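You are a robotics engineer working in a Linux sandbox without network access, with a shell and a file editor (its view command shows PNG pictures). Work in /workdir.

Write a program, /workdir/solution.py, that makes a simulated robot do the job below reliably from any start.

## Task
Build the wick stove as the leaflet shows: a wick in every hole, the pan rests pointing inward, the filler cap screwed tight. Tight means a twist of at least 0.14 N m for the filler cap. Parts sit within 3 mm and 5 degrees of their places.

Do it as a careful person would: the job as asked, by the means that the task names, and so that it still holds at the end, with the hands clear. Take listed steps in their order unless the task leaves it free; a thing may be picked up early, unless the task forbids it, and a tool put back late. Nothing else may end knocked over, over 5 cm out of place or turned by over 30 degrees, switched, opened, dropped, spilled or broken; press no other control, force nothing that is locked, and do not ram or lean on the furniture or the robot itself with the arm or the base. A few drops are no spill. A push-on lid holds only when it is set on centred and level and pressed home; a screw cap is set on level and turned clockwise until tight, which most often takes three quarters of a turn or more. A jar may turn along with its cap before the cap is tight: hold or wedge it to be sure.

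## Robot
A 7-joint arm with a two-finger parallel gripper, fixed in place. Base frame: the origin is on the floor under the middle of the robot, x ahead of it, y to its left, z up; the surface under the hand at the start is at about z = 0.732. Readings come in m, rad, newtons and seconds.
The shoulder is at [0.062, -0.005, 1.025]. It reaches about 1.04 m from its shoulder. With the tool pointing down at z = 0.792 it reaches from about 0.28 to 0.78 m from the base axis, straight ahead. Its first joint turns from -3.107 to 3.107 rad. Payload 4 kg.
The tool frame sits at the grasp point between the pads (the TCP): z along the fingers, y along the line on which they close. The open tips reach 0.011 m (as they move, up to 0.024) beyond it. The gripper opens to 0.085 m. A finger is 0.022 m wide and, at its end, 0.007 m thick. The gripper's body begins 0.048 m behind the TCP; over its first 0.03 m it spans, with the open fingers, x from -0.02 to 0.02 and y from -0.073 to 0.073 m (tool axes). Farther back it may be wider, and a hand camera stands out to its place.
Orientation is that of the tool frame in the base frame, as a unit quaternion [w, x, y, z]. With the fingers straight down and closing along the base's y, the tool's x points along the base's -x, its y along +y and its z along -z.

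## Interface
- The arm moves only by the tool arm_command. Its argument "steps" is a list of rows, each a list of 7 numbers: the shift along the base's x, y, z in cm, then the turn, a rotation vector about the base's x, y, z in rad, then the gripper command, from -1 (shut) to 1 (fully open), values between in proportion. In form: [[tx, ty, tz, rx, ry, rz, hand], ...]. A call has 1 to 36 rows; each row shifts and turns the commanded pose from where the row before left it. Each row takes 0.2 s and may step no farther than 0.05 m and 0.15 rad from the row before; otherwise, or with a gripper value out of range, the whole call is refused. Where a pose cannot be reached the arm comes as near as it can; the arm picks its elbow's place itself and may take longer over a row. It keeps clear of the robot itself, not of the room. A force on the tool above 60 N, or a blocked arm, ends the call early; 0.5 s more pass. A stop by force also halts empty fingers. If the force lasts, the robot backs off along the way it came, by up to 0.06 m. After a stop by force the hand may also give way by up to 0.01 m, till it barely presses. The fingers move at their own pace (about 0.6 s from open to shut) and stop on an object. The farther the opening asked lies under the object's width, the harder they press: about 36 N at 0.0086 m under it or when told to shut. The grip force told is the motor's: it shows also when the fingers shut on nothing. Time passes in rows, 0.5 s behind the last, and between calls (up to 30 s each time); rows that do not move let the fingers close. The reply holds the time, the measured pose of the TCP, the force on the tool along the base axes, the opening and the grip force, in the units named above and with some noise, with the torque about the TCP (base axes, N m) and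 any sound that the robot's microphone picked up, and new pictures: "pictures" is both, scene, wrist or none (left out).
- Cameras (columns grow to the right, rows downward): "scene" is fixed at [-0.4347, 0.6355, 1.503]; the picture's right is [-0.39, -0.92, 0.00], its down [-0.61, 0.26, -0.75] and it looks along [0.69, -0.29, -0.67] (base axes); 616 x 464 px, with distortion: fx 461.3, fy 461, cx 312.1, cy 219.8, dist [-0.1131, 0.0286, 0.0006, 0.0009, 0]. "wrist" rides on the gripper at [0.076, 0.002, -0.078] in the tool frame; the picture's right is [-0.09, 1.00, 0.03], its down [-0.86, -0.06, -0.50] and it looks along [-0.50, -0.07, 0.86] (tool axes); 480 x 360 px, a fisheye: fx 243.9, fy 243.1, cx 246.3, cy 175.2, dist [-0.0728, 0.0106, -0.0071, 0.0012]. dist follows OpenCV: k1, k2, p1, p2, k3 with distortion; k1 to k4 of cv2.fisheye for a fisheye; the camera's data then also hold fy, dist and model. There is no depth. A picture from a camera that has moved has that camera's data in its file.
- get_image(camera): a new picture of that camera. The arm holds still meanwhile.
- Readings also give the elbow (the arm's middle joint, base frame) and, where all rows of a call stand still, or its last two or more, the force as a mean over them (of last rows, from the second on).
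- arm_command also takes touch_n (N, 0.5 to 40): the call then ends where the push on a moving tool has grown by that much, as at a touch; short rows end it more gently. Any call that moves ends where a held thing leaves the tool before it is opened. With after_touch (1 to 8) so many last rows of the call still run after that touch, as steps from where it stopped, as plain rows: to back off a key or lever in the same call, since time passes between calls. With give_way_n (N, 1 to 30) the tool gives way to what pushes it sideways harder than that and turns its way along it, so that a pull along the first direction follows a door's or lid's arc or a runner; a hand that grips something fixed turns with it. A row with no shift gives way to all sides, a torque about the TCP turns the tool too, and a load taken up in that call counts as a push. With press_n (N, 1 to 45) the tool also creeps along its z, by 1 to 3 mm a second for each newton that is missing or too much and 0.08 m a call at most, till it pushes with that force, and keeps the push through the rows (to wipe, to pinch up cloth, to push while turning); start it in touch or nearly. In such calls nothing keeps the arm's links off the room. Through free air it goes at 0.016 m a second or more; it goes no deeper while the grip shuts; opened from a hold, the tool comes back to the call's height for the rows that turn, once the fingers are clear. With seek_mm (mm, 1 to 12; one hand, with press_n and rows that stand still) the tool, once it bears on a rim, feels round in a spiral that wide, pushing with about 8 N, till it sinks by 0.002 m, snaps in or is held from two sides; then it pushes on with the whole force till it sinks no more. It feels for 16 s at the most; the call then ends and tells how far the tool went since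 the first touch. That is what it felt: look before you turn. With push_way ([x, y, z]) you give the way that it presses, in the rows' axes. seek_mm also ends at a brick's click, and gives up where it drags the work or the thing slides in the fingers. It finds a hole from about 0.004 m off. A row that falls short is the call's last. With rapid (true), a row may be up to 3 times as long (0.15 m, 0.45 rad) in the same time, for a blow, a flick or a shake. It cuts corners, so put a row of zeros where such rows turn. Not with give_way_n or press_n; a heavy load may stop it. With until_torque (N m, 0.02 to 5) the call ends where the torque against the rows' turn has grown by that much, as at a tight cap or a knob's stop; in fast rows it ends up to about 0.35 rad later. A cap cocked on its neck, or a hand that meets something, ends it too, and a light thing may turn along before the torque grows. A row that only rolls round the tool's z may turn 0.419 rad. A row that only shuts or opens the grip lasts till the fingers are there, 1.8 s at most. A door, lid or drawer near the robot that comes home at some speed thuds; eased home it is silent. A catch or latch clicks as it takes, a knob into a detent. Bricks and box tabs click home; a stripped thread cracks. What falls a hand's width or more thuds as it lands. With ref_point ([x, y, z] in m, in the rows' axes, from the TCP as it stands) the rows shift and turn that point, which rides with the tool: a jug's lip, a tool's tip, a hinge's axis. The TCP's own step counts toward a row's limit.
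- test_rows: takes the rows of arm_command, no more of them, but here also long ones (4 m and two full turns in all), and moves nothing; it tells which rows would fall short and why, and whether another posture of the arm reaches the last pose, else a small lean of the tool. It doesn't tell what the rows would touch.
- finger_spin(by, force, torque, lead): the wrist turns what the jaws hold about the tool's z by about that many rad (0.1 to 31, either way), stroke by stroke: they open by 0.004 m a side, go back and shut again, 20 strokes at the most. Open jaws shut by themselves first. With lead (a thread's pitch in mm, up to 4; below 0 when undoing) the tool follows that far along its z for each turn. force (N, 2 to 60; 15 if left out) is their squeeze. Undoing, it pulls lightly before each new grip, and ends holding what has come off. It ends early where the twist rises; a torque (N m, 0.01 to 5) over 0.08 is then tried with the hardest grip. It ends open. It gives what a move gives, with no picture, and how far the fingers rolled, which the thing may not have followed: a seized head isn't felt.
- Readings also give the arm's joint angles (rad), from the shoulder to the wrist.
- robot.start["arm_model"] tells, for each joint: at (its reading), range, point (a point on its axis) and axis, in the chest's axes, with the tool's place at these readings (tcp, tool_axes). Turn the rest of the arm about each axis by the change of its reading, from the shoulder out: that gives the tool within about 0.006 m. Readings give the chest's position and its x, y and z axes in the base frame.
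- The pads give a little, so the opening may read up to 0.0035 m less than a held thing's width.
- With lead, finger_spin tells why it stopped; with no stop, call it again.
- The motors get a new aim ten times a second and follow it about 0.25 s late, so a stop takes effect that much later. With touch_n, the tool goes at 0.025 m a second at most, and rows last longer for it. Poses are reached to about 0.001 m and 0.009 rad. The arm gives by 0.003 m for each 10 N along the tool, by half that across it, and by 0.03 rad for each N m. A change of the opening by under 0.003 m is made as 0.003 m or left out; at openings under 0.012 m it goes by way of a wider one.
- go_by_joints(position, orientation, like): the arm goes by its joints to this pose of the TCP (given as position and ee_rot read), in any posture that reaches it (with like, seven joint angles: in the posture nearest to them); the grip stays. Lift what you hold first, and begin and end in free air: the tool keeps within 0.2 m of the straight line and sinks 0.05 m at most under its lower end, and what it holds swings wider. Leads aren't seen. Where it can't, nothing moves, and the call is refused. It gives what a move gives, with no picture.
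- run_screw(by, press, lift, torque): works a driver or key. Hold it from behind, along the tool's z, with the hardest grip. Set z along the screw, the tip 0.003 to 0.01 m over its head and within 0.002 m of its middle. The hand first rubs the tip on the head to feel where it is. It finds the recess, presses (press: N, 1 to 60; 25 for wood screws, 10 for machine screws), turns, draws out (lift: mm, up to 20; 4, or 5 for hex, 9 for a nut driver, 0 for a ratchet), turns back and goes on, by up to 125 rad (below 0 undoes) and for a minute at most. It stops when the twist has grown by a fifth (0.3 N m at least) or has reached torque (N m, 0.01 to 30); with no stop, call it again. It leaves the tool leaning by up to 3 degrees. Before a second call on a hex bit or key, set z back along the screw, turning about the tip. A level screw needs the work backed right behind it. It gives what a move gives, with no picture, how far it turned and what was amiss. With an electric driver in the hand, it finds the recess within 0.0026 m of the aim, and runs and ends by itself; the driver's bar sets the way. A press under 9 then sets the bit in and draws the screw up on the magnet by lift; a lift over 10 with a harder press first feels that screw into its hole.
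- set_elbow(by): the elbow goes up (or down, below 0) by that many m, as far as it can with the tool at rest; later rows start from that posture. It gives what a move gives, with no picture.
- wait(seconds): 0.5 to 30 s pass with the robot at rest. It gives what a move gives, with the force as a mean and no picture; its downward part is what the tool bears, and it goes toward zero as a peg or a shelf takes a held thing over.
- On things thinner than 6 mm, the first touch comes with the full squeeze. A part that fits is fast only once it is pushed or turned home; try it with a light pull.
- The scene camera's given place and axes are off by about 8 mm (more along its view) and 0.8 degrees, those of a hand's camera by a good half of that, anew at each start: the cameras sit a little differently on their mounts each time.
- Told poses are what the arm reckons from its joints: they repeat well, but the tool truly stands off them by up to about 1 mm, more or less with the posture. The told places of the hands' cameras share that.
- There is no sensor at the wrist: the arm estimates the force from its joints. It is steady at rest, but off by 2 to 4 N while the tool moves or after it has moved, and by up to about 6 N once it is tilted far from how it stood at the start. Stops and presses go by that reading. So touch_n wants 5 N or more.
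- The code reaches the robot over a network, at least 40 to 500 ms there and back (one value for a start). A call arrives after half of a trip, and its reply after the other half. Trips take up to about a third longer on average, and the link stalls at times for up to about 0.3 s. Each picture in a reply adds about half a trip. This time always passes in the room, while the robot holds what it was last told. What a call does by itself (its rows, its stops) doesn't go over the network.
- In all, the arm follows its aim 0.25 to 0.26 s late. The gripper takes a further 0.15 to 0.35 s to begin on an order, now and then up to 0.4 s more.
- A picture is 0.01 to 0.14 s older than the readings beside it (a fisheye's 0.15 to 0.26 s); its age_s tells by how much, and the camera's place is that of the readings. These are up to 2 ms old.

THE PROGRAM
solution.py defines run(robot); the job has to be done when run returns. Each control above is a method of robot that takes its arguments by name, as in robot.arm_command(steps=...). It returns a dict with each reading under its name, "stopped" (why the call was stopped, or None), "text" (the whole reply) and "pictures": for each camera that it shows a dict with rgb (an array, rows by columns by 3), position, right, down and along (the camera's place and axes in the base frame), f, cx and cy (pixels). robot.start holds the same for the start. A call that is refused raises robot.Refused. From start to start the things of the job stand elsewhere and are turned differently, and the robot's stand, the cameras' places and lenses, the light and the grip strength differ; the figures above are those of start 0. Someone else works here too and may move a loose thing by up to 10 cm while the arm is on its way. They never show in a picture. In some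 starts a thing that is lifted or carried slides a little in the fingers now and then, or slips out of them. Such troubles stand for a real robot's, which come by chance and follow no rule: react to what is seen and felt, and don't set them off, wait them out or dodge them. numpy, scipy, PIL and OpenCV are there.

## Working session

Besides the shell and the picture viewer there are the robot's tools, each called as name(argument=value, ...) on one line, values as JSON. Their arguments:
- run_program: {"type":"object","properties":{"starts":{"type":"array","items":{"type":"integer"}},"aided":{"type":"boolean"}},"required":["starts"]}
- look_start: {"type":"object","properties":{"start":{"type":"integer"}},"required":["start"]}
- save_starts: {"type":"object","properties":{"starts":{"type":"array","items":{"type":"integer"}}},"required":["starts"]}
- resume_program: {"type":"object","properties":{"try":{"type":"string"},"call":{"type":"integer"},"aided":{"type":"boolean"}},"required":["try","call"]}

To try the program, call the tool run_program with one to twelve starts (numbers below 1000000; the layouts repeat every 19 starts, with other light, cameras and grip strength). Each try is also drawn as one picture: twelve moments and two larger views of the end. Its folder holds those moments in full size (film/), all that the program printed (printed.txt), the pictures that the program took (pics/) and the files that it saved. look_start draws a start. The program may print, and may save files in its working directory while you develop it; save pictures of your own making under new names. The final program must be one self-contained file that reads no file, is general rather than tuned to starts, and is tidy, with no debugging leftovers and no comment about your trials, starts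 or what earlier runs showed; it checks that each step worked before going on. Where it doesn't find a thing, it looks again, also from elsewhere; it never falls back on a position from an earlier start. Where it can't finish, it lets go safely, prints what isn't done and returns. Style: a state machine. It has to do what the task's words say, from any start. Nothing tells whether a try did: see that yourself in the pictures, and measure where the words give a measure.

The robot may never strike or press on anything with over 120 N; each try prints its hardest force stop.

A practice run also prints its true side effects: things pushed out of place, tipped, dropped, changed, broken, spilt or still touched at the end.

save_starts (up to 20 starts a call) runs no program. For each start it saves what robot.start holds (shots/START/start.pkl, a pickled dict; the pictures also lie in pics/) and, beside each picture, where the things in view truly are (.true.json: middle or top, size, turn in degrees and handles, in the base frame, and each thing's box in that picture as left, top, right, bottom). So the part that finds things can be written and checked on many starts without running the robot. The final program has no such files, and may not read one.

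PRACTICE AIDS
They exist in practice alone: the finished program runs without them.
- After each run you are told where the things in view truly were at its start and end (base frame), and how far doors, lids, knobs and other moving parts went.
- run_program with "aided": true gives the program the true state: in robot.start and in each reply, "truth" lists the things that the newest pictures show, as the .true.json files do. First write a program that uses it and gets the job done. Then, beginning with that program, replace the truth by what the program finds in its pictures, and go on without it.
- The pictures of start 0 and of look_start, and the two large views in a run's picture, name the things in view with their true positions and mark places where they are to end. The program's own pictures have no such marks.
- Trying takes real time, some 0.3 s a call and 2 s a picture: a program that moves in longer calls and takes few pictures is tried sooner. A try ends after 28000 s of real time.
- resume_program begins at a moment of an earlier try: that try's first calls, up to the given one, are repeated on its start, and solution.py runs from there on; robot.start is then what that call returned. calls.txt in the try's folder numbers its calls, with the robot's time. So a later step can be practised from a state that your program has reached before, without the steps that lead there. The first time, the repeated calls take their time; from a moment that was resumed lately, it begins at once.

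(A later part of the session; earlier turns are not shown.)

run_program(starts=[0,1,2,4,5,7,9,11,15,16], aided=true)

```text
start 0: the program ran to its end; ended at 1217 s after 614 calls; force stops 0; side effects: none; picture: runs/011_start0/film.png
truly, at the start (base frame, m): stove tank middle [0.403, 0.424, 0.772], turned 34.0 degrees; stove wick middle [0.112, 0.547, 0.767], turned 123.0 degrees; stove wick middle [0.136, 0.515, 0.767], turned -160.0 degrees; stove wick middle [0.16, 0.483, 0.767], turned -74.0 degrees; stove wick middle [0.184, 0.451, 0.767], turned 55.0 degrees; stove wick middle [0.147, 0.574, 0.767], turned 4.0 degrees; stove wick middle [0.171, 0.541, 0.767], turned 49.0 degrees; stove wick middle [0.195, 0.509, 0.767], turned 85.0 degrees; stove wick middle [0.219, 0.477, 0.767], turned -166.0 degrees; wide flame sleeve middle [0.702, 0.289, 0.775], turned -83.0 degrees; narrow flame sleeve middle [-0.032, 0.568, 0.777], turned 83.0 degrees; wind shield middle [0.251, 0.662, 0.78], turned 131.0 degrees; flame spreader middle [0.318, 0.2, 0.745], turned -34.0 degrees; pan rest middle [0.527, 0.282, 0.809], turned -176.0 degrees; pan rest middle [0.53, 0.227, 0.809], turned -176.0 degrees; pan rest middle [0.534, 0.172, 0.809], turned -176.0 degrees
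truly, at the end (base frame, m): stove tank middle [0.401, 0.424, 0.772], turned 35.0 degrees; stove wick middle [0.366, 0.431, 0.803], turned 97.0 degrees; stove wick middle [0.422, 0.394, 0.803], turned 89.0 degrees; stove wick middle [0.395, 0.389, 0.803], turned -83.0 degrees; stove wick middle [0.381, 0.454, 0.803], turned 0.0 degrees; wide flame sleeve middle [0.401, 0.425, 0.835], turned -93.0 degrees; narrow flame sleeve middle [0.402, 0.424, 0.847], turned 27.0 degrees; wind shield middle [0.402, 0.424, 0.832], turned 121.0 degrees; flame spreader middle [0.401, 0.424, 0.897], turned -16.0 degrees; pan rest middle [0.37, 0.359, 0.855], turned -115.0 degrees; pan rest middle [0.36, 0.483, 0.855], turned 125.0 degrees; pan rest middle [0.474, 0.429, 0.855], turned 5.0 degrees; filler cap middle [0.455, 0.346, 0.795], turned 135.0 degrees; slotted block middle [0.507, 0.226, 0.748], turned -87.0 degrees; wick block middle [0.166, 0.512, 0.749], turned -53.0 degrees
pan rest 1, seat: the part does not go in
pan rest 2, seat: the part does not go in

start 1: the program ran to its end; ended at 969 s after 581 calls; force stops 0; side effects: none; picture: runs/011_start1/film.png
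truly, at the start (base frame, m): stove tank middle [0.477, 0.443, 0.777], turned 36.0 degrees; stove wick middle [0.062, 0.591, 0.772], turned -31.0 degrees; stove wick middle [0.098, 0.572, 0.772], turned -29.0 degrees; stove wick middle [0.133, 0.554, 0.772], turned -128.0 degrees; stove wick middle [0.168, 0.535, 0.772], turned -44.0 degrees; stove wick middle [0.083, 0.63, 0.772], turned -53.0 degrees; stove wick middle [0.118, 0.611, 0.772], turned -60.0 degrees; stove wick middle [0.154, 0.593, 0.772], turned 60.0 degrees; stove wick middle [0.189, 0.574, 0.772], turned -7.0 degrees; wide flame sleeve middle [0.701, 0.371, 0.779], turned -163.0 degrees; narrow flame sleeve middle [0.185, 0.718, 0.782], turned -151.0 degrees; wind shield middle [0.365, 0.708, 0.784], turned 70.0 degrees; flame spreader middle [0.235, 0.386, 0.749], turned -122.0 degrees; pan rest middle [0.582, 0.267, 0.814], turned -178.0 degrees; pan rest middle [0.583, 0.212, 0.814], turned -178.0 degrees; pan rest middle [0.585, 0.157, 0.814], turned -178.0 degrees
truly, at the end (base frame, m): stove tank middle [0.477, 0.444, 0.777], turned 36.0 degrees; stove wick middle [0.457, 0.473, 0.808], turned -102.0 degrees; stove wick middle [0.499, 0.415, 0.808], turned -39.0 degrees; stove wick middle [0.471, 0.408, 0.808], turned -149.0 degrees; stove wick middle [0.442, 0.45, 0.808], turned -24.0 degrees; wide flame sleeve middle [0.477, 0.444, 0.839], turned 159.0 degrees; narrow flame sleeve middle [0.478, 0.443, 0.852], turned -176.0 degrees; wind shield middle [0.477, 0.443, 0.836], turned 91.0 degrees; flame spreader middle [0.477, 0.443, 0.901], turned -131.0 degrees; pan rest middle [0.49, 0.643, 0.739], turned -51.0 degrees; pan rest middle [0.447, 0.378, 0.86], turned -114.0 degrees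; pan rest middle [0.434, 0.503, 0.86], turned 126.0 degrees; filler cap middle [0.533, 0.367, 0.799], turned 117.0 degrees; slotted block middle [0.56, 0.212, 0.753], turned -88.0 degrees; small palm oil bottle middle [0.609, 0.083, 0.795], turned -70.0 degrees; small palm oil bottle middle [0.742, 0.21, 0.795], turned 15.0 degrees
pan rest 1, carry: the part does not line up with its seat

start 2: the program ran to its end; ended at 947 s after 572 calls; force stops 0; side effects: none; picture: runs/011_start2/film.png
truly, at the start (base frame, m): stove tank middle [0.507, 0.511, 0.77], turned -42.0 degrees; stove wick middle [0.135, 0.649, 0.765], turned -63.0 degrees; stove wick middle [0.165, 0.622, 0.765], turned -33.0 degrees; stove wick middle [0.194, 0.595, 0.765], turned -74.0 degrees; stove wick middle [0.224, 0.568, 0.765], turned 57.0 degrees; stove wick middle [0.165, 0.681, 0.765], turned -89.0 degrees; stove wick middle [0.194, 0.655, 0.765], turned -113.0 degrees; stove wick middle [0.224, 0.628, 0.765], turned -104.0 degrees; stove wick middle [0.254, 0.601, 0.765], turned 133.0 degrees; wide flame sleeve middle [0.313, 0.695, 0.773], turned 153.0 degrees; narrow flame sleeve middle [0.425, 0.725, 0.775], turned 64.0 degrees; wind shield middle [0.708, 0.373, 0.778], turned 34.0 degrees; flame spreader middle [0.373, 0.344, 0.743], turned 54.0 degrees; pan rest middle [0.553, 0.26, 0.807], turned -129.0 degrees; pan rest middle [0.596, 0.225, 0.807], turned -129.0 degrees; pan rest middle [0.639, 0.19, 0.807], turned -129.0 degrees
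truly, at the end (base frame, m): stove tank middle [0.508, 0.511, 0.77], turned -42.0 degrees; stove wick middle [0.544, 0.513, 0.801], turned -75.0 degrees; stove wick middle [0.51, 0.475, 0.801], turned 168.0 degrees; stove wick middle [0.484, 0.484, 0.801], turned 1.0 degrees; stove wick middle [0.481, 0.535, 0.801], turned 164.0 degrees; stove wick middle [0.532, 0.538, 0.801], turned -161.0 degrees; stove wick middle [0.535, 0.487, 0.801], turned 61.0 degrees; wide flame sleeve middle [0.509, 0.511, 0.833], turned 82.0 degrees; narrow flame sleeve middle [0.453, 0.798, 0.775], turned 64.0 degrees; wind shield middle [0.507, 0.511, 0.83], turned 6.0 degrees; flame spreader middle [0.509, 0.511, 0.825], turned 58.0 degrees; pan rest middle [0.435, 0.526, 0.854], turned 168.0 degrees; pan rest middle [0.556, 0.565, 0.853], turned 48.0 degrees; pan rest middle [0.531, 0.442, 0.854], turned -72.0 degrees; filler cap middle [0.445, 0.44, 0.792], turned -177.0 degrees; wick block middle [0.194, 0.624, 0.747], turned -42.0 degrees
narrow sleeve, pick: the part is not in the fingers
pan rest 2, carry: the part does not line up with its seat

start 4: the program ran to its end; ended at 942 s after 569 calls; force stops 0; side effects: none; picture: runs/011_start4/film.png
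truly, at the start (base frame, m): stove tank middle [0.477, 0.569, 0.768], turned -52.0 degrees; stove wick middle [0.144, 0.647, 0.763], turned -127.0 degrees; stove wick middle [0.16, 0.61, 0.763], turned 118.0 degrees; stove wick middle [0.176, 0.573, 0.763], turned -134.0 degrees; stove wick middle [0.192, 0.537, 0.763], turned -63.0 degrees; stove wick middle [0.185, 0.664, 0.763], turned 163.0 degrees; stove wick middle [0.201, 0.627, 0.763], turned -154.0 degrees; stove wick middle [0.217, 0.591, 0.763], turned 86.0 degrees; stove wick middle [0.233, 0.554, 0.763], turned 147.0 degrees; wide flame sleeve middle [0.087, 0.743, 0.77], turned 175.0 degrees; narrow flame sleeve middle [0.257, 0.782, 0.773], turned 171.0 degrees; wind shield middle [0.614, 0.399, 0.775], turned -66.0 degrees; flame spreader middle [0.299, 0.379, 0.74], turned 52.0 degrees; pan rest middle [0.512, 0.317, 0.805], turned -118.0 degrees; pan rest middle [0.561, 0.292, 0.805], turned -118.0 degrees; pan rest middle [0.61, 0.266, 0.805], turned -118.0 degrees
truly, at the end (base frame, m): stove tank middle [0.477, 0.569, 0.768], turned -53.0 degrees; stove wick middle [0.505, 0.591, 0.799], turned 95.0 degrees; stove wick middle [0.441, 0.574, 0.799], turned 154.0 degrees; stove wick middle [0.482, 0.605, 0.799], turned -148.0 degrees; wide flame sleeve middle [0.478, 0.569, 0.83], turned 150.0 degrees; narrow flame sleeve middle [0.477, 0.569, 0.843], turned 147.0 degrees; wind shield middle [0.477, 0.568, 0.827], turned 0.0 degrees; flame spreader middle [0.478, 0.57, 0.892], turned 44.0 degrees; pan rest middle [0.534, 0.612, 0.851], turned 37.0 degrees; pan rest middle [0.426, 0.587, 0.873], turned 157.0 degrees; pan rest middle [0.486, 0.497, 0.851], turned -83.0 degrees; filler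 cap middle [0.401, 0.511, 0.79], turned -46.0 degrees; wick block middle [0.189, 0.6, 0.745], turned -66.0 degrees; leaflet middle [0.649, 0.788, 0.861], turned -40.0 degrees
pan rest 2, carry: the part does not line up with its seat
pan rest 3, seat: the part does not go in

start 5: the program ran to its end; ended at 956 s after 563 calls; force stops 0; side effects: none; picture: runs/011_start5/film.png
truly, at the start (base frame, m): stove tank middle [0.35, 0.485, 0.769], turned -28.0 degrees; stove wick middle [0.018, 0.579, 0.764], turned -45.0 degrees; stove wick middle [0.051, 0.557, 0.764], turned -49.0 degrees; stove wick middle [0.084, 0.535, 0.764], turned -159.0 degrees; stove wick middle [0.118, 0.512, 0.764], turned 128.0 degrees; stove wick middle [0.042, 0.615, 0.764], turned -11.0 degrees; stove wick middle [0.075, 0.593, 0.764], turned -59.0 degrees; stove wick middle [0.109, 0.571, 0.764], turned 107.0 degrees; stove wick middle [0.142, 0.549, 0.764], turned 162.0 degrees; wide flame sleeve middle [0.211, 0.636, 0.771], turned 38.0 degrees; narrow flame sleeve middle [0.157, 0.815, 0.774], turned 153.0 degrees; wind shield middle [0.564, 0.391, 0.776], turned -123.0 degrees; flame spreader middle [0.273, 0.324, 0.741], turned 7.0 degrees; pan rest middle [0.427, 0.266, 0.806], turned -100.0 degrees; pan rest middle [0.481, 0.257, 0.806], turned -100.0 degrees; pan rest middle [0.536, 0.247, 0.806], turned -100.0 degrees
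truly, at the end (base frame, m): stove tank middle [0.349, 0.487, 0.769], turned -30.0 degrees; stove wick middle [0.331, 0.456, 0.8], turned 80.0 degrees; stove wick middle [0.314, 0.478, 0.8], turned 3.0 degrees; stove wick middle [0.368, 0.519, 0.8], turned 76.0 degrees; wide flame sleeve middle [0.35, 0.487, 0.831], turned 23.0 degrees; narrow flame sleeve middle [0.35, 0.488, 0.844], turned 122.0 degrees; wind shield middle [0.348, 0.487, 0.828], turned -107.0 degrees; flame spreader middle [0.349, 0.488, 0.893], turned 6.0 degrees; pan rest middle [0.385, 0.424, 0.852], turned -60.0 degrees; pan rest middle [0.277, 0.488, 0.852], turned 180.0 degrees; pan rest middle [0.362, 0.648, 0.731], turned -77.0 degrees; filler cap middle [0.301, 0.405, 0.791], turned 138.0 degrees; wick block middle [0.08, 0.564, 0.746], turned -34.0 degrees; leaflet middle [0.458, 0.763, 0.861], turned -44.0 degrees
pan rest 2, carry: the part does not line up with its seat

start 7: the program ran to its end; ended at 908 s after 530 calls; force stops 0; side effects: none; picture: runs/011_start7/film.png
truly, at the start (base frame, m): stove tank middle [0.369, 0.427, 0.764], turned -43.0 degrees; stove wick middle [0.054, 0.547, 0.759], turned -180.0 degrees; stove wick middle [0.084, 0.521, 0.759], turned -138.0 degrees; stove wick middle [0.113, 0.494, 0.759], turned 112.0 degrees; stove wick middle [0.143, 0.467, 0.759], turned 116.0 degrees; stove wick middle [0.084, 0.58, 0.759], turned 166.0 degrees; stove wick middle [0.113, 0.553, 0.759], turned -5.0 degrees; stove wick middle [0.143, 0.526, 0.759], turned -98.0 degrees; stove wick middle [0.172, 0.499, 0.759], turned -171.0 degrees; wide flame sleeve middle [0.262, 0.695, 0.767], turned 97.0 degrees; narrow flame sleeve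 middle [0.029, 0.662, 0.769], turned 117.0 degrees; wind shield middle [0.444, 0.156, 0.772], turned -72.0 degrees; flame spreader middle [0.263, 0.307, 0.737], turned -162.0 degrees; pan rest middle [0.684, 0.261, 0.801], turned 107.0 degrees; pan rest middle [0.632, 0.245, 0.801], turned 107.0 degrees; pan rest middle [0.579, 0.23, 0.801], turned 107.0 degrees
truly, at the end (base frame, m): stove tank middle [0.369, 0.428, 0.764], turned -44.0 degrees; stove wick middle [0.368, 0.464, 0.795], turned 76.0 degrees; stove wick middle [0.344, 0.401, 0.795], turned 58.0 degrees; stove wick middle [0.333, 0.427, 0.795], turned 167.0 degrees; stove wick middle [0.394, 0.454, 0.795], turned -144.0 degrees; wide flame sleeve middle [0.37, 0.427, 0.827], turned 129.0 degrees; narrow flame sleeve middle [0.37, 0.427, 0.839], turned 88.0 degrees; wind shield middle [0.369, 0.427, 0.824], turned -41.0 degrees; flame spreader middle [0.37, 0.427, 0.889], turned 49.0 degrees; pan rest middle [0.39, 0.358, 0.847], turned -74.0 degrees; pan rest middle [0.299, 0.444, 0.847], turned 166.0 degrees; pan rest middle [0.42, 0.48, 0.847], turned 46.0 degrees; filler cap middle [0.304, 0.359, 0.786], turned 52.0 degrees; wick block middle [0.113, 0.523, 0.741], turned -42.0 degrees

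start 9: the program ran to its end; ended at 964 s after 596 calls; force stops 0; side effects: none; picture: runs/011_start9/film.png
truly, at the start (base frame, m): stove tank middle [0.435, 0.497, 0.776], turned -31.0 degrees; stove wick middle [0.095, 0.556, 0.771], turned 61.0 degrees; stove wick middle [0.13, 0.537, 0.771], turned -169.0 degrees; stove wick middle [0.165, 0.518, 0.771], turned -34.0 degrees; stove wick middle [0.2, 0.498, 0.771], turned 103.0 degrees; stove wick middle [0.117, 0.595, 0.771], turned -151.0 degrees; stove wick middle [0.152, 0.575, 0.771], turned -10.0 degrees; stove wick middle [0.187, 0.556, 0.771], turned -47.0 degrees; stove wick middle [0.222, 0.537, 0.771], turned -147.0 degrees; wide flame sleeve middle [0.297, 0.679, 0.778], turned 59.0 degrees; narrow flame sleeve middle [0.192, 0.815, 0.781], turned 0.0 degrees; wind shield middle [0.459, 0.188, 0.783], turned 71.0 degrees; flame spreader middle [0.213, 0.4, 0.748], turned 115.0 degrees; pan rest middle [0.559, 0.254, 0.813], turned -58.0 degrees; pan rest middle [0.606, 0.283, 0.813], turned -58.0 degrees; pan rest middle [0.653, 0.312, 0.813], turned -58.0 degrees
truly, at the end (base frame, m): stove tank middle [0.435, 0.497, 0.776], turned -30.0 degrees; stove wick middle [0.416, 0.465, 0.807], turned 43.0 degrees; stove wick middle [0.4, 0.488, 0.807], turned -136.0 degrees; stove wick middle [0.426, 0.532, 0.807], turned 177.0 degrees; stove wick middle [0.454, 0.528, 0.807], turned -147.0 degrees; wide flame sleeve middle [0.435, 0.497, 0.838], turned 88.0 degrees; narrow flame sleeve middle [0.434, 0.496, 0.851], turned -14.0 degrees; wind shield middle [0.435, 0.496, 0.835], turned 101.0 degrees; flame spreader middle [0.435, 0.496, 0.9], turned 99.0 degrees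; pan rest middle [0.571, 0.545, 0.738], turned 29.0 degrees; pan rest middle [0.472, 0.432, 0.859], turned -60.0 degrees; pan rest middle [0.363, 0.498, 0.859], turned 180.0 degrees; filler cap middle [0.387, 0.415, 0.798], turned -46.0 degrees; wick block middle [0.159, 0.547, 0.753], turned -29.0 degrees; leaflet middle [0.653, 0.667, 0.868], turned -49.0 degrees
pan rest 2, carry: the part does not line up with its seat

start 11: the program ran to its end; ended at 924 s after 552 calls; force stops 0; side effects: none; picture: runs/011_start11/film.png
truly, at the start (base frame, m): stove tank middle [0.442, 0.394, 0.773], turned 119.0 degrees; stove wick middle [0.078, 0.574, 0.768], turned 68.0 degrees; stove wick middle [0.113, 0.556, 0.768], turned 37.0 degrees; stove wick middle [0.149, 0.537, 0.768], turned -45.0 degrees; stove wick middle [0.184, 0.518, 0.768], turned -29.0 degrees; stove wick middle [0.099, 0.613, 0.768], turned -163.0 degrees; stove wick middle [0.134, 0.595, 0.768], turned -156.0 degrees; stove wick middle [0.169, 0.576, 0.768], turned -42.0 degrees; stove wick middle [0.205, 0.557, 0.768], turned 129.0 degrees; wide flame sleeve middle [0.625, 0.212, 0.775], turned -46.0 degrees; narrow flame sleeve middle [0.248, 0.682, 0.778], turned 121.0 degrees; wind shield middle [0.342, 0.594, 0.78], turned -75.0 degrees; flame spreader middle [0.218, 0.338, 0.745], turned -136.0 degrees; pan rest middle [0.416, 0.183, 0.81], turned -135.0 degrees; pan rest middle [0.455, 0.144, 0.81], turned -135.0 degrees; pan rest middle [0.494, 0.104, 0.81], turned -135.0 degrees
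truly, at the end (base frame, m): stove tank middle [0.441, 0.394, 0.773], turned 119.0 degrees; stove wick middle [0.473, 0.412, 0.804], turned -120.0 degrees; stove wick middle [0.411, 0.377, 0.804], turned 40.0 degrees; wide flame sleeve middle [0.441, 0.395, 0.835], turned -17.0 degrees; narrow flame sleeve middle [0.441, 0.394, 0.848], turned 60.0 degrees; wind shield middle [0.442, 0.394, 0.832], turned -92.0 degrees; flame spreader middle [0.441, 0.394, 0.897], turned -152.0 degrees; pan rest middle [0.378, 0.359, 0.856], turned -151.0 degrees; pan rest middle [0.503, 0.355, 0.856], turned -31.0 degrees; pan rest middle [0.443, 0.467, 0.856], turned 89.0 degrees; filler cap middle [0.525, 0.441, 0.795], turned 153.0 degrees; leaflet middle [0.584, 0.638, 0.865], turned -44.0 degrees; slotted block middle [0.438, 0.128, 0.749], turned -45.0 degrees; small palm oil bottle middle [0.63, 0.063, 0.791], turned -37.0 degrees; small palm oil bottle middle [0.74, 0.118, 0.791], turned -37.0 degrees

start 15: the program ran to its end; ended at 1094 s after 585 calls; force stops 0; side effects: none; picture: runs/011_start15/film.png
truly, at the start (base frame, m): stove tank middle [0.363, 0.471, 0.776], turned -48.0 degrees; stove wick middle [0.018, 0.504, 0.771], turned 111.0 degrees; stove wick middle [0.05, 0.479, 0.771], turned 169.0 degrees; stove wick middle [0.082, 0.455, 0.771], turned 62.0 degrees; stove wick middle [0.113, 0.431, 0.771], turned -57.0 degrees; stove wick middle [0.045, 0.539, 0.771], turned -115.0 degrees; stove wick middle [0.077, 0.514, 0.771], turned 75.0 degrees; stove wick middle [0.108, 0.49, 0.771], turned -4.0 degrees; stove wick middle [0.14, 0.466, 0.771], turned 100.0 degrees; wide flame sleeve middle [0.643, 0.332, 0.779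], turned -69.0 degrees; narrow flame sleeve middle [0.041, 0.73, 0.781], turned -81.0 degrees; wind shield middle [0.491, 0.181, 0.784], turned 125.0 degrees; flame spreader middle [-0.01, 0.633, 0.749], turned 13.0 degrees; pan rest middle [0.332, 0.745, 0.813], turned 175.0 degrees; pan rest middle [0.327, 0.69, 0.813], turned 175.0 degrees; pan rest middle [0.322, 0.635, 0.813], turned 175.0 degrees
truly, at the end (base frame, m): stove tank middle [0.365, 0.472, 0.776], turned -47.0 degrees; stove wick middle [0.363, 0.436, 0.807], turned -60.0 degrees; stove wick middle [0.391, 0.496, 0.807], turned -53.0 degrees; wide flame sleeve middle [0.364, 0.472, 0.839], turned -42.0 degrees; narrow flame sleeve middle [0.365, 0.472, 0.851], turned -113.0 degrees; wind shield middle [0.365, 0.472, 0.836], turned 168.0 degrees; flame spreader middle [0.365, 0.473, 0.901], turned -33.0 degrees; pan rest middle [0.294, 0.494, 0.86], turned 162.0 degrees; pan rest middle [0.419, 0.522, 0.86], turned 43.0 degrees; pan rest middle [0.381, 0.402, 0.859], turned -78.0 degrees; filler cap middle [0.295, 0.408, 0.799], turned -50.0 degrees; slotted block middle [0.304, 0.691, 0.752], turned -95.0 degrees; wick block middle [0.079, 0.484, 0.753], turned -38.0 degrees; leaflet middle [0.623, 0.613, 0.869], turned -33.0 degrees
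flame spreader, locate: the part is not where it was

start 16: the program ran to its end; ended at 1007 s after 561 calls; force stops 0; side effects: none; picture: runs/011_start16/film.png
truly, at the start (base frame, m): stove tank middle [0.5, 0.35, 0.771], turned -37.0 degrees; stove wick middle [0.148, 0.507, 0.766], turned 149.0 degrees; stove wick middle [0.168, 0.473, 0.766], turned 138.0 degrees; stove wick middle [0.189, 0.438, 0.766], turned 112.0 degrees; stove wick middle [0.209, 0.404, 0.766], turned 163.0 degrees; stove wick middle [0.186, 0.53, 0.766], turned -178.0 degrees; stove wick middle [0.206, 0.495, 0.766], turned -66.0 degrees; stove wick middle [0.227, 0.461, 0.766], turned 19.0 degrees; stove wick middle [0.247, 0.427, 0.766], turned 21.0 degrees; wide flame sleeve middle [0.732, 0.186, 0.774], turned 16.0 degrees; narrow flame sleeve middle [0.267, 0.615, 0.776], turned -39.0 degrees; wind shield middle [0.38, 0.593, 0.779], turned -147.0 degrees; flame spreader middle [0.318, 0.315, 0.744], turned -53.0 degrees; pan rest middle [0.481, 0.116, 0.808], turned -94.0 degrees; pan rest middle [0.536, 0.112, 0.808], turned -94.0 degrees; pan rest middle [0.591, 0.108, 0.808], turned -94.0 degrees
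truly, at the end (base frame, m): stove tank middle [0.5, 0.351, 0.771], turned -37.0 degrees; stove wick middle [0.478, 0.322, 0.802], turned 140.0 degrees; stove wick middle [0.464, 0.345, 0.802], turned -155.0 degrees; stove wick middle [0.522, 0.38, 0.802], turned 12.0 degrees; wide flame sleeve middle [0.5, 0.35, 0.834], turned 51.0 degrees; narrow flame sleeve middle [0.499, 0.351, 0.846], turned -16.0 degrees; wind shield middle [0.5, 0.351, 0.831], turned -170.0 degrees; flame spreader middle [0.5, 0.35, 0.896], turned -90.0 degrees; pan rest middle [0.528, 0.285, 0.854], turned -67.0 degrees; pan rest middle [0.428, 0.359, 0.854], turned 173.0 degrees; pan rest middle [0.608, 0.362, 0.734], turned 15.0 degrees; filler cap middle [0.443, 0.275, 0.793], turned -55.0 degrees; wick block middle [0.197, 0.467, 0.748], turned -59.0 degrees; leaflet middle [0.683, 0.559, 0.864], turned -48.0 degrees; slotted block middle [0.535, 0.089, 0.747], turned -4.0 degrees
pan rest 2, carry: the part does not line up with its seat
```

```bash
cd /workdir && ls && wc -l src/*.py && cat build.sh && ls runs | tail -30
```

```text
build.sh
dev
pics
runs
shots
solution.py
src
start0
  142 src/a_head.py
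  198 src/b_shot.py
  245 src/c_shape.py
   75 src/d_find.py
  137 src/e_arm.py
   98 src/f_plan.py
  434 src/g_job.py
   60 src/y_debug.py
 1389 total
#!/bin/bash
cd /workdir
python3 - <<'P'
import glob
parts=sorted(glob.glob('src/[a-g]_*.py'))
open('solution.py','w').write('\n\n'.join(open(f).read().strip('\n')+'\n' for f in parts)+open('src/y_debug.py').read())
P
python3 -m pyflakes solution.py 2>/dev/null; python3 -c "import solution"
002_start0
003_start0
004_start0
005_start0
006_start0
007_start0
008_start15
008_start2
008_start4
008_start7
009_start0
009_start1
009_start11
009_start12
009_start16
009_start3
009_start5
009_start9
010_start0
010_start3
011_start0
011_start1
011_start11
011_start15
011_start16
011_start2
011_start4
011_start5
011_start7
011_start9
```

```bash
cd /workdir && cat src/a_head.py src/b_shot.py
```

```text
"""Builds the wick stove in the leaflet's order.

Filler cap, eight wicks, wide sleeve, narrow sleeve, flame spreader, wind shield, three pan rests.
Lengths are in m and angles in rad. The heights of the parts count from the surface they stand on.
"""
from dataclasses import dataclass
from enum import Enum, auto
from functools import cache, cached_property
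from itertools import product

import cv2
import numpy as np
from scipy.optimize import least_squares, linear_sum_assignment
from scipy.spatial.transform import Rotation

DEG = np.pi / 180
UP = np.array([0.0, 0.0, 1.0])

# The robot
BENCH_GUESS = 0.731
REACH = 0.712            # farthest wrist from the shoulder that leaves the elbow bent
WRIST = 0.310            # from the wrist back to the TCP
FULL_GAP = 0.085

# The tank: round steps as (radius, top), and its fittings
BODY, SEAT, PLATE, BOSS = (0.114, 0.050), (0.064, 0.062), (0.0455, 0.070), (0.025, 0.080)
HOLE_RING, HOLE_RADIUS = 0.036, 0.0042
FITTING_RING = 0.0942    # the neck lies on the tank's x axis, the sockets between
NECK_TOP, SOCKET_TOP = 0.066, 0.078
SOCKET_ANGLES = np.array([60, 180, 300]) * DEG


class Trouble(Exception):
    """A step did not work out."""


# ---------------------------------------------------------------- geometry

def wrap(angle):
    return (angle + np.pi) % (2 * np.pi) - np.pi


def heading(angle):
    """Level unit vectors for the given angles."""
    angle = np.asarray(angle, float)
    return np.stack([np.cos(angle), np.sin(angle), np.zeros_like(angle)], -1)


def bearing(vector):
    return np.arctan2(vector[..., 1], vector[..., 0])


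def level_distance(a, b):
    return np.linalg.norm((np.asarray(a) - b)[..., :2], axis=-1)


def at_height(point, z):
    return np.array([point[0], point[1], z])


def turn(rotation_vector):
    return Rotation.from_rotvec(rotation_vector).as_matrix()


def turn_vector(matrix):
    return Rotation.from_matrix(matrix).as_rotvec()


def pointing_down(yaw, pitch=0.0, roll=0.0):
    """Tool axes with the camera looking toward yaw; pitch swings the fingertips that way too."""
    return turn(UP * yaw) @ turn([0, -pitch, 0]) @ turn([roll, 0, 0]) @ np.diag([-1.0, 1.0, -1.0])


def yaw_of(axes):
    """The turn about the vertical that is left when the tool's lean is taken out."""
    q = Rotation.from_matrix(axes @ np.diag([-1.0, 1.0, -1.0])).as_quat()
    return wrap(2 * np.arctan2(q[2], q[3]))


class Pose:
    """A place and three axes (the columns of R)."""

    def __init__(self, p, R=None):
        self.p = np.array(p, float)
        self.R = np.eye(3) if R is None else np.array(R, float)

    def __matmul__(self, other):
        return Pose(self.p + self.R @ other.p, self.R @ other.R)

    def inverse(self):
        return Pose(-self.R.T @ self.p, self.R.T)

    def apply(self, points):
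        return np.asarray(points) @ self.R.T + self.p

    def local(self, points):
        return (np.asarray(points) - self.p) @ self.R

    def shifted(self, by):
        return Pose(self.p + by, self.R)

    def raised_to(self, z):
        return Pose(at_height(self.p, z), self.R)

    @property
    def yaw(self):
        return bearing(self.R[:, 0])

    @property
    def tilt(self):
        return np.arccos(np.clip(self.R[2, 2], -1, 1))


def upright(p, yaw=0.0):
    return Pose(p, turn(UP * yaw))


def tool_pose(reply):
    w, x, y, z = reply["ee_rot"]
    return Pose(reply["position"], Rotation.from_quat([x, y, z, w]).as_matrix())


def tip_reach(gap):
    """How far the fingertips stand beyond the TCP at this opening."""
    return np.interp(gap, [0, 0.022, 0.05, 0.068, 0.085], [0.024, 0.0235, 0.0205, 0.0167, 0.011])


def hand_boxes(gap):
    """The hand as boxes in the tool frame: rows of (x0, x1, y0, y1, z0, z1)."""
    tip, half = tip_reach(gap), gap / 2
    flare = min(half + 0.034, 0.075)
    finger = [(-0.011, 0.011, half, half + 0.007, tip - 0.038, tip),
              (-0.008, 0.008, half, half + 0.012, tip - 0.038, tip - 0.008),
              (-0.018, 0.018, half * 0.8, half + 0.015, tip - 0.05, tip - 0.035),
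              (-0.015, 0.015, half * 0.6, flare, tip - 0.06, tip - 0.04),
              (-0.018, 0.018, half * 0.3, (flare + 0.075) / 2, -0.06, tip - 0.055)]
    other = [(x0, x1, -y1, -y0, z0, z1) for x0, x1, y0, y1, z0, z1 in finger]
    body = [(-0.02, 0.02, -0.075, 0.075, -0.10, -0.048), (-0.045, 0.045, -0.045, 0.045, -0.20, -0.078)]
    camera = [(0.045, 0.108, -0.028, 0.028, -0.14, -0.062)]
    return np.array(finger + other + body + camera)


# ---------------------------------------------------------------- pictures

def sample(image, uv):
    """The image's values at the pixels uv, of any shape; zero outside."""
    flat = np.asarray(uv, np.float32).reshape(-1, 2)
    padded = np.zeros((-(-len(flat) // 1024) * 1024, 2), np.float32)
    padded[:len(flat)] = flat
    values = cv2.remap(image, padded.reshape(-1, 1024, 2), None, cv2.INTER_LINEAR)
    return values.reshape((len(padded),) + image.shape[2:])[:len(flat)].reshape(uv.shape[:-1] + image.shape[2:])


def blur(image, sigma):
    return cv2.GaussianBlur(image, (0, 0), sigma)


def edge_tensor(rgb):
    """Per pixel: the colour gradient's tensor (xx, xy, yy), scaled by the strongest edge nearby."""
    smooth = np.sqrt(blur(rgb, 0.7) + 8)
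    gx, gy = cv2.Sobel(smooth, -1, 1, 0) / 8, cv2.Sobel(smooth, -1, 0, 1) / 8
    tensor = np.dstack([(gx * gx).sum(2), (gx * gy).sum(2), (gy * gy).sum(2)])
    strongest = blur(cv2.dilate(np.sqrt(tensor[..., 0] + tensor[..., 2]), np.ones((5, 5), np.uint8)), 1.5)
    return tensor / ((strongest + 0.3) ** 2)[..., None]


class Shot:
    """A picture with its camera, and the pose of the hand that carried the camera."""

    def __init__(self, picture, tool=None, gap=None, white=(1, 1, 1)):
        self.rgb = (picture["rgb"] / np.asarray(white)).astype(np.float32)
        self.grey = self.rgb.mean(2)
        u, _, vt = np.linalg.svd(np.array([picture["right"], picture["down"], picture["along"]]).T)
        self.told = self.camera = Pose(picture["position"], u @ vt)
        self.focal = np.array([picture["f"], picture.get("fy", picture["f"])])
        self.centre = np.array([picture["cx"], picture["cy"]])
        self.dist = np.array(picture.get("dist", np.zeros(5)), float)
        self.fisheye = picture.get("model") == "fisheye"
        self.tool, self.gap = tool, gap

    def correct(self, mount):
        """Moves the camera from its told place by the measured error of its mount."""
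        self.camera = self.told @ Pose(mount[:3], turn(mount[3:]))
        return self

    def project(self, points):
        q = self.camera.local(points)
        r = np.hypot(q[..., 0], q[..., 1]) + 1e-9
        if self.fisheye:
            angle = np.minimum(np.arctan2(r, q[..., 2]), 1.5)
            bent = angle * np.polyval(np.r_[self.dist[3::-1], 1], angle * angle)
            return q[..., :2] * (bent / r)[..., None] * self.focal + self.centre
        depth = np.maximum(q[..., 2], r / 1.2)
        x, y = q[..., 0] / depth, q[..., 1] / depth
        k1, k2, p1, p2, k3 = self.dist
        r2 = x * x + y * y
        gain = 1 + r2 * (k1 + r2 * (k2 + r2 * k3))
        xy = np.stack([x * gain + 2 * p1 * x * y + p2 * (r2 + 2 * x * x),
                       y * gain + p1 * (r2 + 2 * y * y) + 2 * p2 * x * y], -1)
        return xy * self.focal + self.centre

    @cached_property
    def clear(self):
        """1 where the picture shows the room, 0 on the hand and outside the lens."""
        mask = np.ones(self.grey.shape, np.uint8)
        if self.fisheye:
            lit = cv2.convexHull(np.argwhere(blur(self.grey, 1.5) > 35)[:, ::-1].astype(np.int32))
            mask = cv2.erode(cv2.fillConvexPoly(mask * 0, lit, 1), np.ones((7, 7), np.uint8))
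        mask[:2] = mask[-2:] = mask[:, :2] = mask[:, -2:] = 0
        if self.tool is not None:
            for x0, x1, y0, y1, z0, z1 in hand_boxes(self.gap)[:-2]:
                corners = np.stack(np.meshgrid([x0, x1], np.linspace(y0, y1, 4), [z0, z1]), -1).reshape(-1, 3)
                outline = cv2.convexHull(self.project(self.tool.apply(corners)).round().astype(np.int32))
                cv2.fillConvexPoly(mask, outline, 0)
        return cv2.erode(mask, np.ones((3, 3), np.uint8)).astype(np.float32)

    @cached_property
    def grey_level(self):
        return np.median(self.grey[self.clear > 0])

    @cached_property
    def edges(self):
        return edge_tensor(self.rgb) * self.clear[..., None]

    def shows(self, points):
        return sample(self.clear, self.project(points)) > 0.99

    def colours(self, points):
        """The colours at these places, and whether they are in view."""
        uv = self.project(points)
        return sample(self.rgb, uv), sample(self.clear, uv) > 0.99


def level_grid(centre, half, step):
    """A square of points on the level through centre; columns run along x, rows along y."""
    line = np.arange(-round(half / step), round(half / step) + 1) * step
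    x, y = np.meshgrid(line, line)
    return np.stack([x, y, np.zeros_like(x)], -1) + centre


def disc_kernel(inner, outer, step):
    """A filter that takes the mean over a ring."""
    r = np.linalg.norm(level_grid(np.zeros(3), outer + step, step), axis=-1)
    weight = np.clip((outer - r) / step + 0.5, 0, 1) * (np.clip((r - inner) / step + 0.5, 0, 1) if inner else 1)
    return (weight / weight.sum()).astype(np.float32)


def ring_mean(image, inner, outer, step):
    return cv2.filter2D(image.astype(np.float32), -1, disc_kernel(inner, outer, step), borderType=cv2.BORDER_CONSTANT)


def greenness(rgb):
    red, green, blue = np.moveaxis(rgb, -1, 0)
    return np.clip((green - np.maximum(red, 0.9 * blue)) / (green + 10) * 8 - 0.4, 0, 1)


# ---------------------------------------------------------------- the tank

def spot_tank(shot, centre, half):
    """Finds the green ring around the burner near centre, which lies on the tank's top."""
    step = 0.003
    grid = level_grid(centre, half + BODY[0], step)
    rgb, seen = shot.colours(grid)
    green = greenness(rgb) * seen
    score = ring_mean(green, SEAT[0] + 0.004, BODY[0] - 0.003, step) - ring_mean(green, 0, SEAT[0] - 0.008, step)
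    score -= 0.5 * ring_mean(green, BODY[0] + 0.005, BODY[0] + 0.03, step)
    best = np.unravel_index(score.argmax(), score.shape)
    return grid[best] if score[best] > 0.25 else None


def hole_places(tank):
    return tank.apply(HOLE_RING * heading(np.arange(8) * 45 * DEG) + UP * PLATE[1])


def hole_centre(shot, guess):
    """The middle of the dark round hole near guess, on guess's level; None if there is no whole one."""
    step = 0.0003
    for _ in range(3):
        grid = level_grid(guess, 0.008, step)
        rgb, seen = shot.colours(grid)
        grey, r = rgb.mean(-1), level_distance(grid, guess)
        dark, light = np.percentile(grey[r < 0.004], 20), np.median(grey[(r > 0.0055) & (r < 0.007)])
        if not seen[r < 0.007].all() or dark > 0.6 * light:
            return None
        weight = np.clip((0.65 - (grey - dark) / (light - dark)) / 0.4, 0, 1) * (r < 0.0062)
        guess = (grid * weight[..., None]).sum((0, 1)) / weight.sum()
    spread = np.cov((grid - guess)[..., :2].reshape(-1, 2).T, aweights=weight.ravel())
    small, large = 2 * np.sqrt(np.linalg.eigvalsh(spread))
    return guess if 0.0033 < small and large < 0.005 and large < 1.13 * small else None


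def hole_sightings(shot, tank):
    """Pairs of hole number and pixel for the open holes that the picture shows."""
    centres = [hole_centre(shot, place) for place in hole_places(tank)]
    return [(i, shot.project(c)) for i, c in enumerate(centres) if c is not None]


def match_holes(shot, tank, half):
    """Shifts and turns tank, by less than half the holes' spacing, until its holes lie on those in the picture."""
    step = 0.0007
    grid = level_grid(tank.p + UP * PLATE[1], half + HOLE_RING + 0.012, step)
    rgb, seen = shot.colours(grid)
    light = np.log(rgb.mean(-1) + 10)
    dark = (ring_mean(light, 0.0055, 0.008, step) - ring_mean(light, 0, 0.003, step)) * seen
    dark = blur(np.clip(dark, 0, 1).astype(np.float32), 0.0008 / step)
    shifts = level_grid(np.zeros(3), half, step).reshape(-1, 1, 1, 3)
    turns = np.arange(-22, 23, 1.0) * DEG
    spots = shifts + HOLE_RING * heading(tank.yaw + turns[:, None] + np.arange(8) * 45 * DEG)
    score = sample(dark, spots[..., :2] / step + len(grid) // 2).mean(-1)
    i, j = np.unravel_index(score.argmax(), score.shape)
    return upright(tank.p + shifts[i, 0, 0], tank.yaw + turns[j]) if score[i, j] > 0.2 else None


def fit_mount(sightings, tank, mount):
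    """Fits the error of the camera's mount and the tank's pose to holes seen from several sides."""
    def misses(x):
        holes = hole_places(upright(x[6:9], x[9]))
        rows = [shot.correct(x[:6]).project(holes[[i for i, _ in seen]]) - [uv for _, uv in seen]
                for shot, seen in sightings]
        return np.r_[np.concatenate(rows).ravel(), x[:3] / 0.01, x[3:6] / 0.02]
    fit = least_squares(misses, np.r_[mount, tank.p, tank.yaw], x_scale=0.01, loss="soft_l1", f_scale=0.5)
    return fit.x[:6], upright(fit.x[6:9], fit.x[9]), np.abs(misses(fit.x)).mean()


def face_neck(shots, tank, step):
    """Turns tank by whole steps until its sockets and its neck lie where the pictures show them."""
    def score(pose):
        neck = pose.apply(FITTING_RING * heading(0.0) + UP * NECK_TOP + level_grid(np.zeros(3), 0.006, 0.003))
        along = FITTING_RING + np.linspace(-0.008, 0.008, 7)[:, None, None]
        sockets = pose.apply(along * heading(SOCKET_ANGLES) + UP * SOCKET_TOP)
        votes = []
        for shot in shots:
            rgb, seen = shot.colours(sockets)
            votes += list((1 - greenness(rgb))[seen] * (rgb.mean(-1)[seen] < 80))
            rgb, seen = shot.colours(neck)
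            votes += list(1 - greenness(rgb)[seen][::3])
        return np.mean(votes)
    return max((upright(tank.p, tank.yaw + angle) for angle in np.arange(0, 2 * np.pi, step)), key=score)
```

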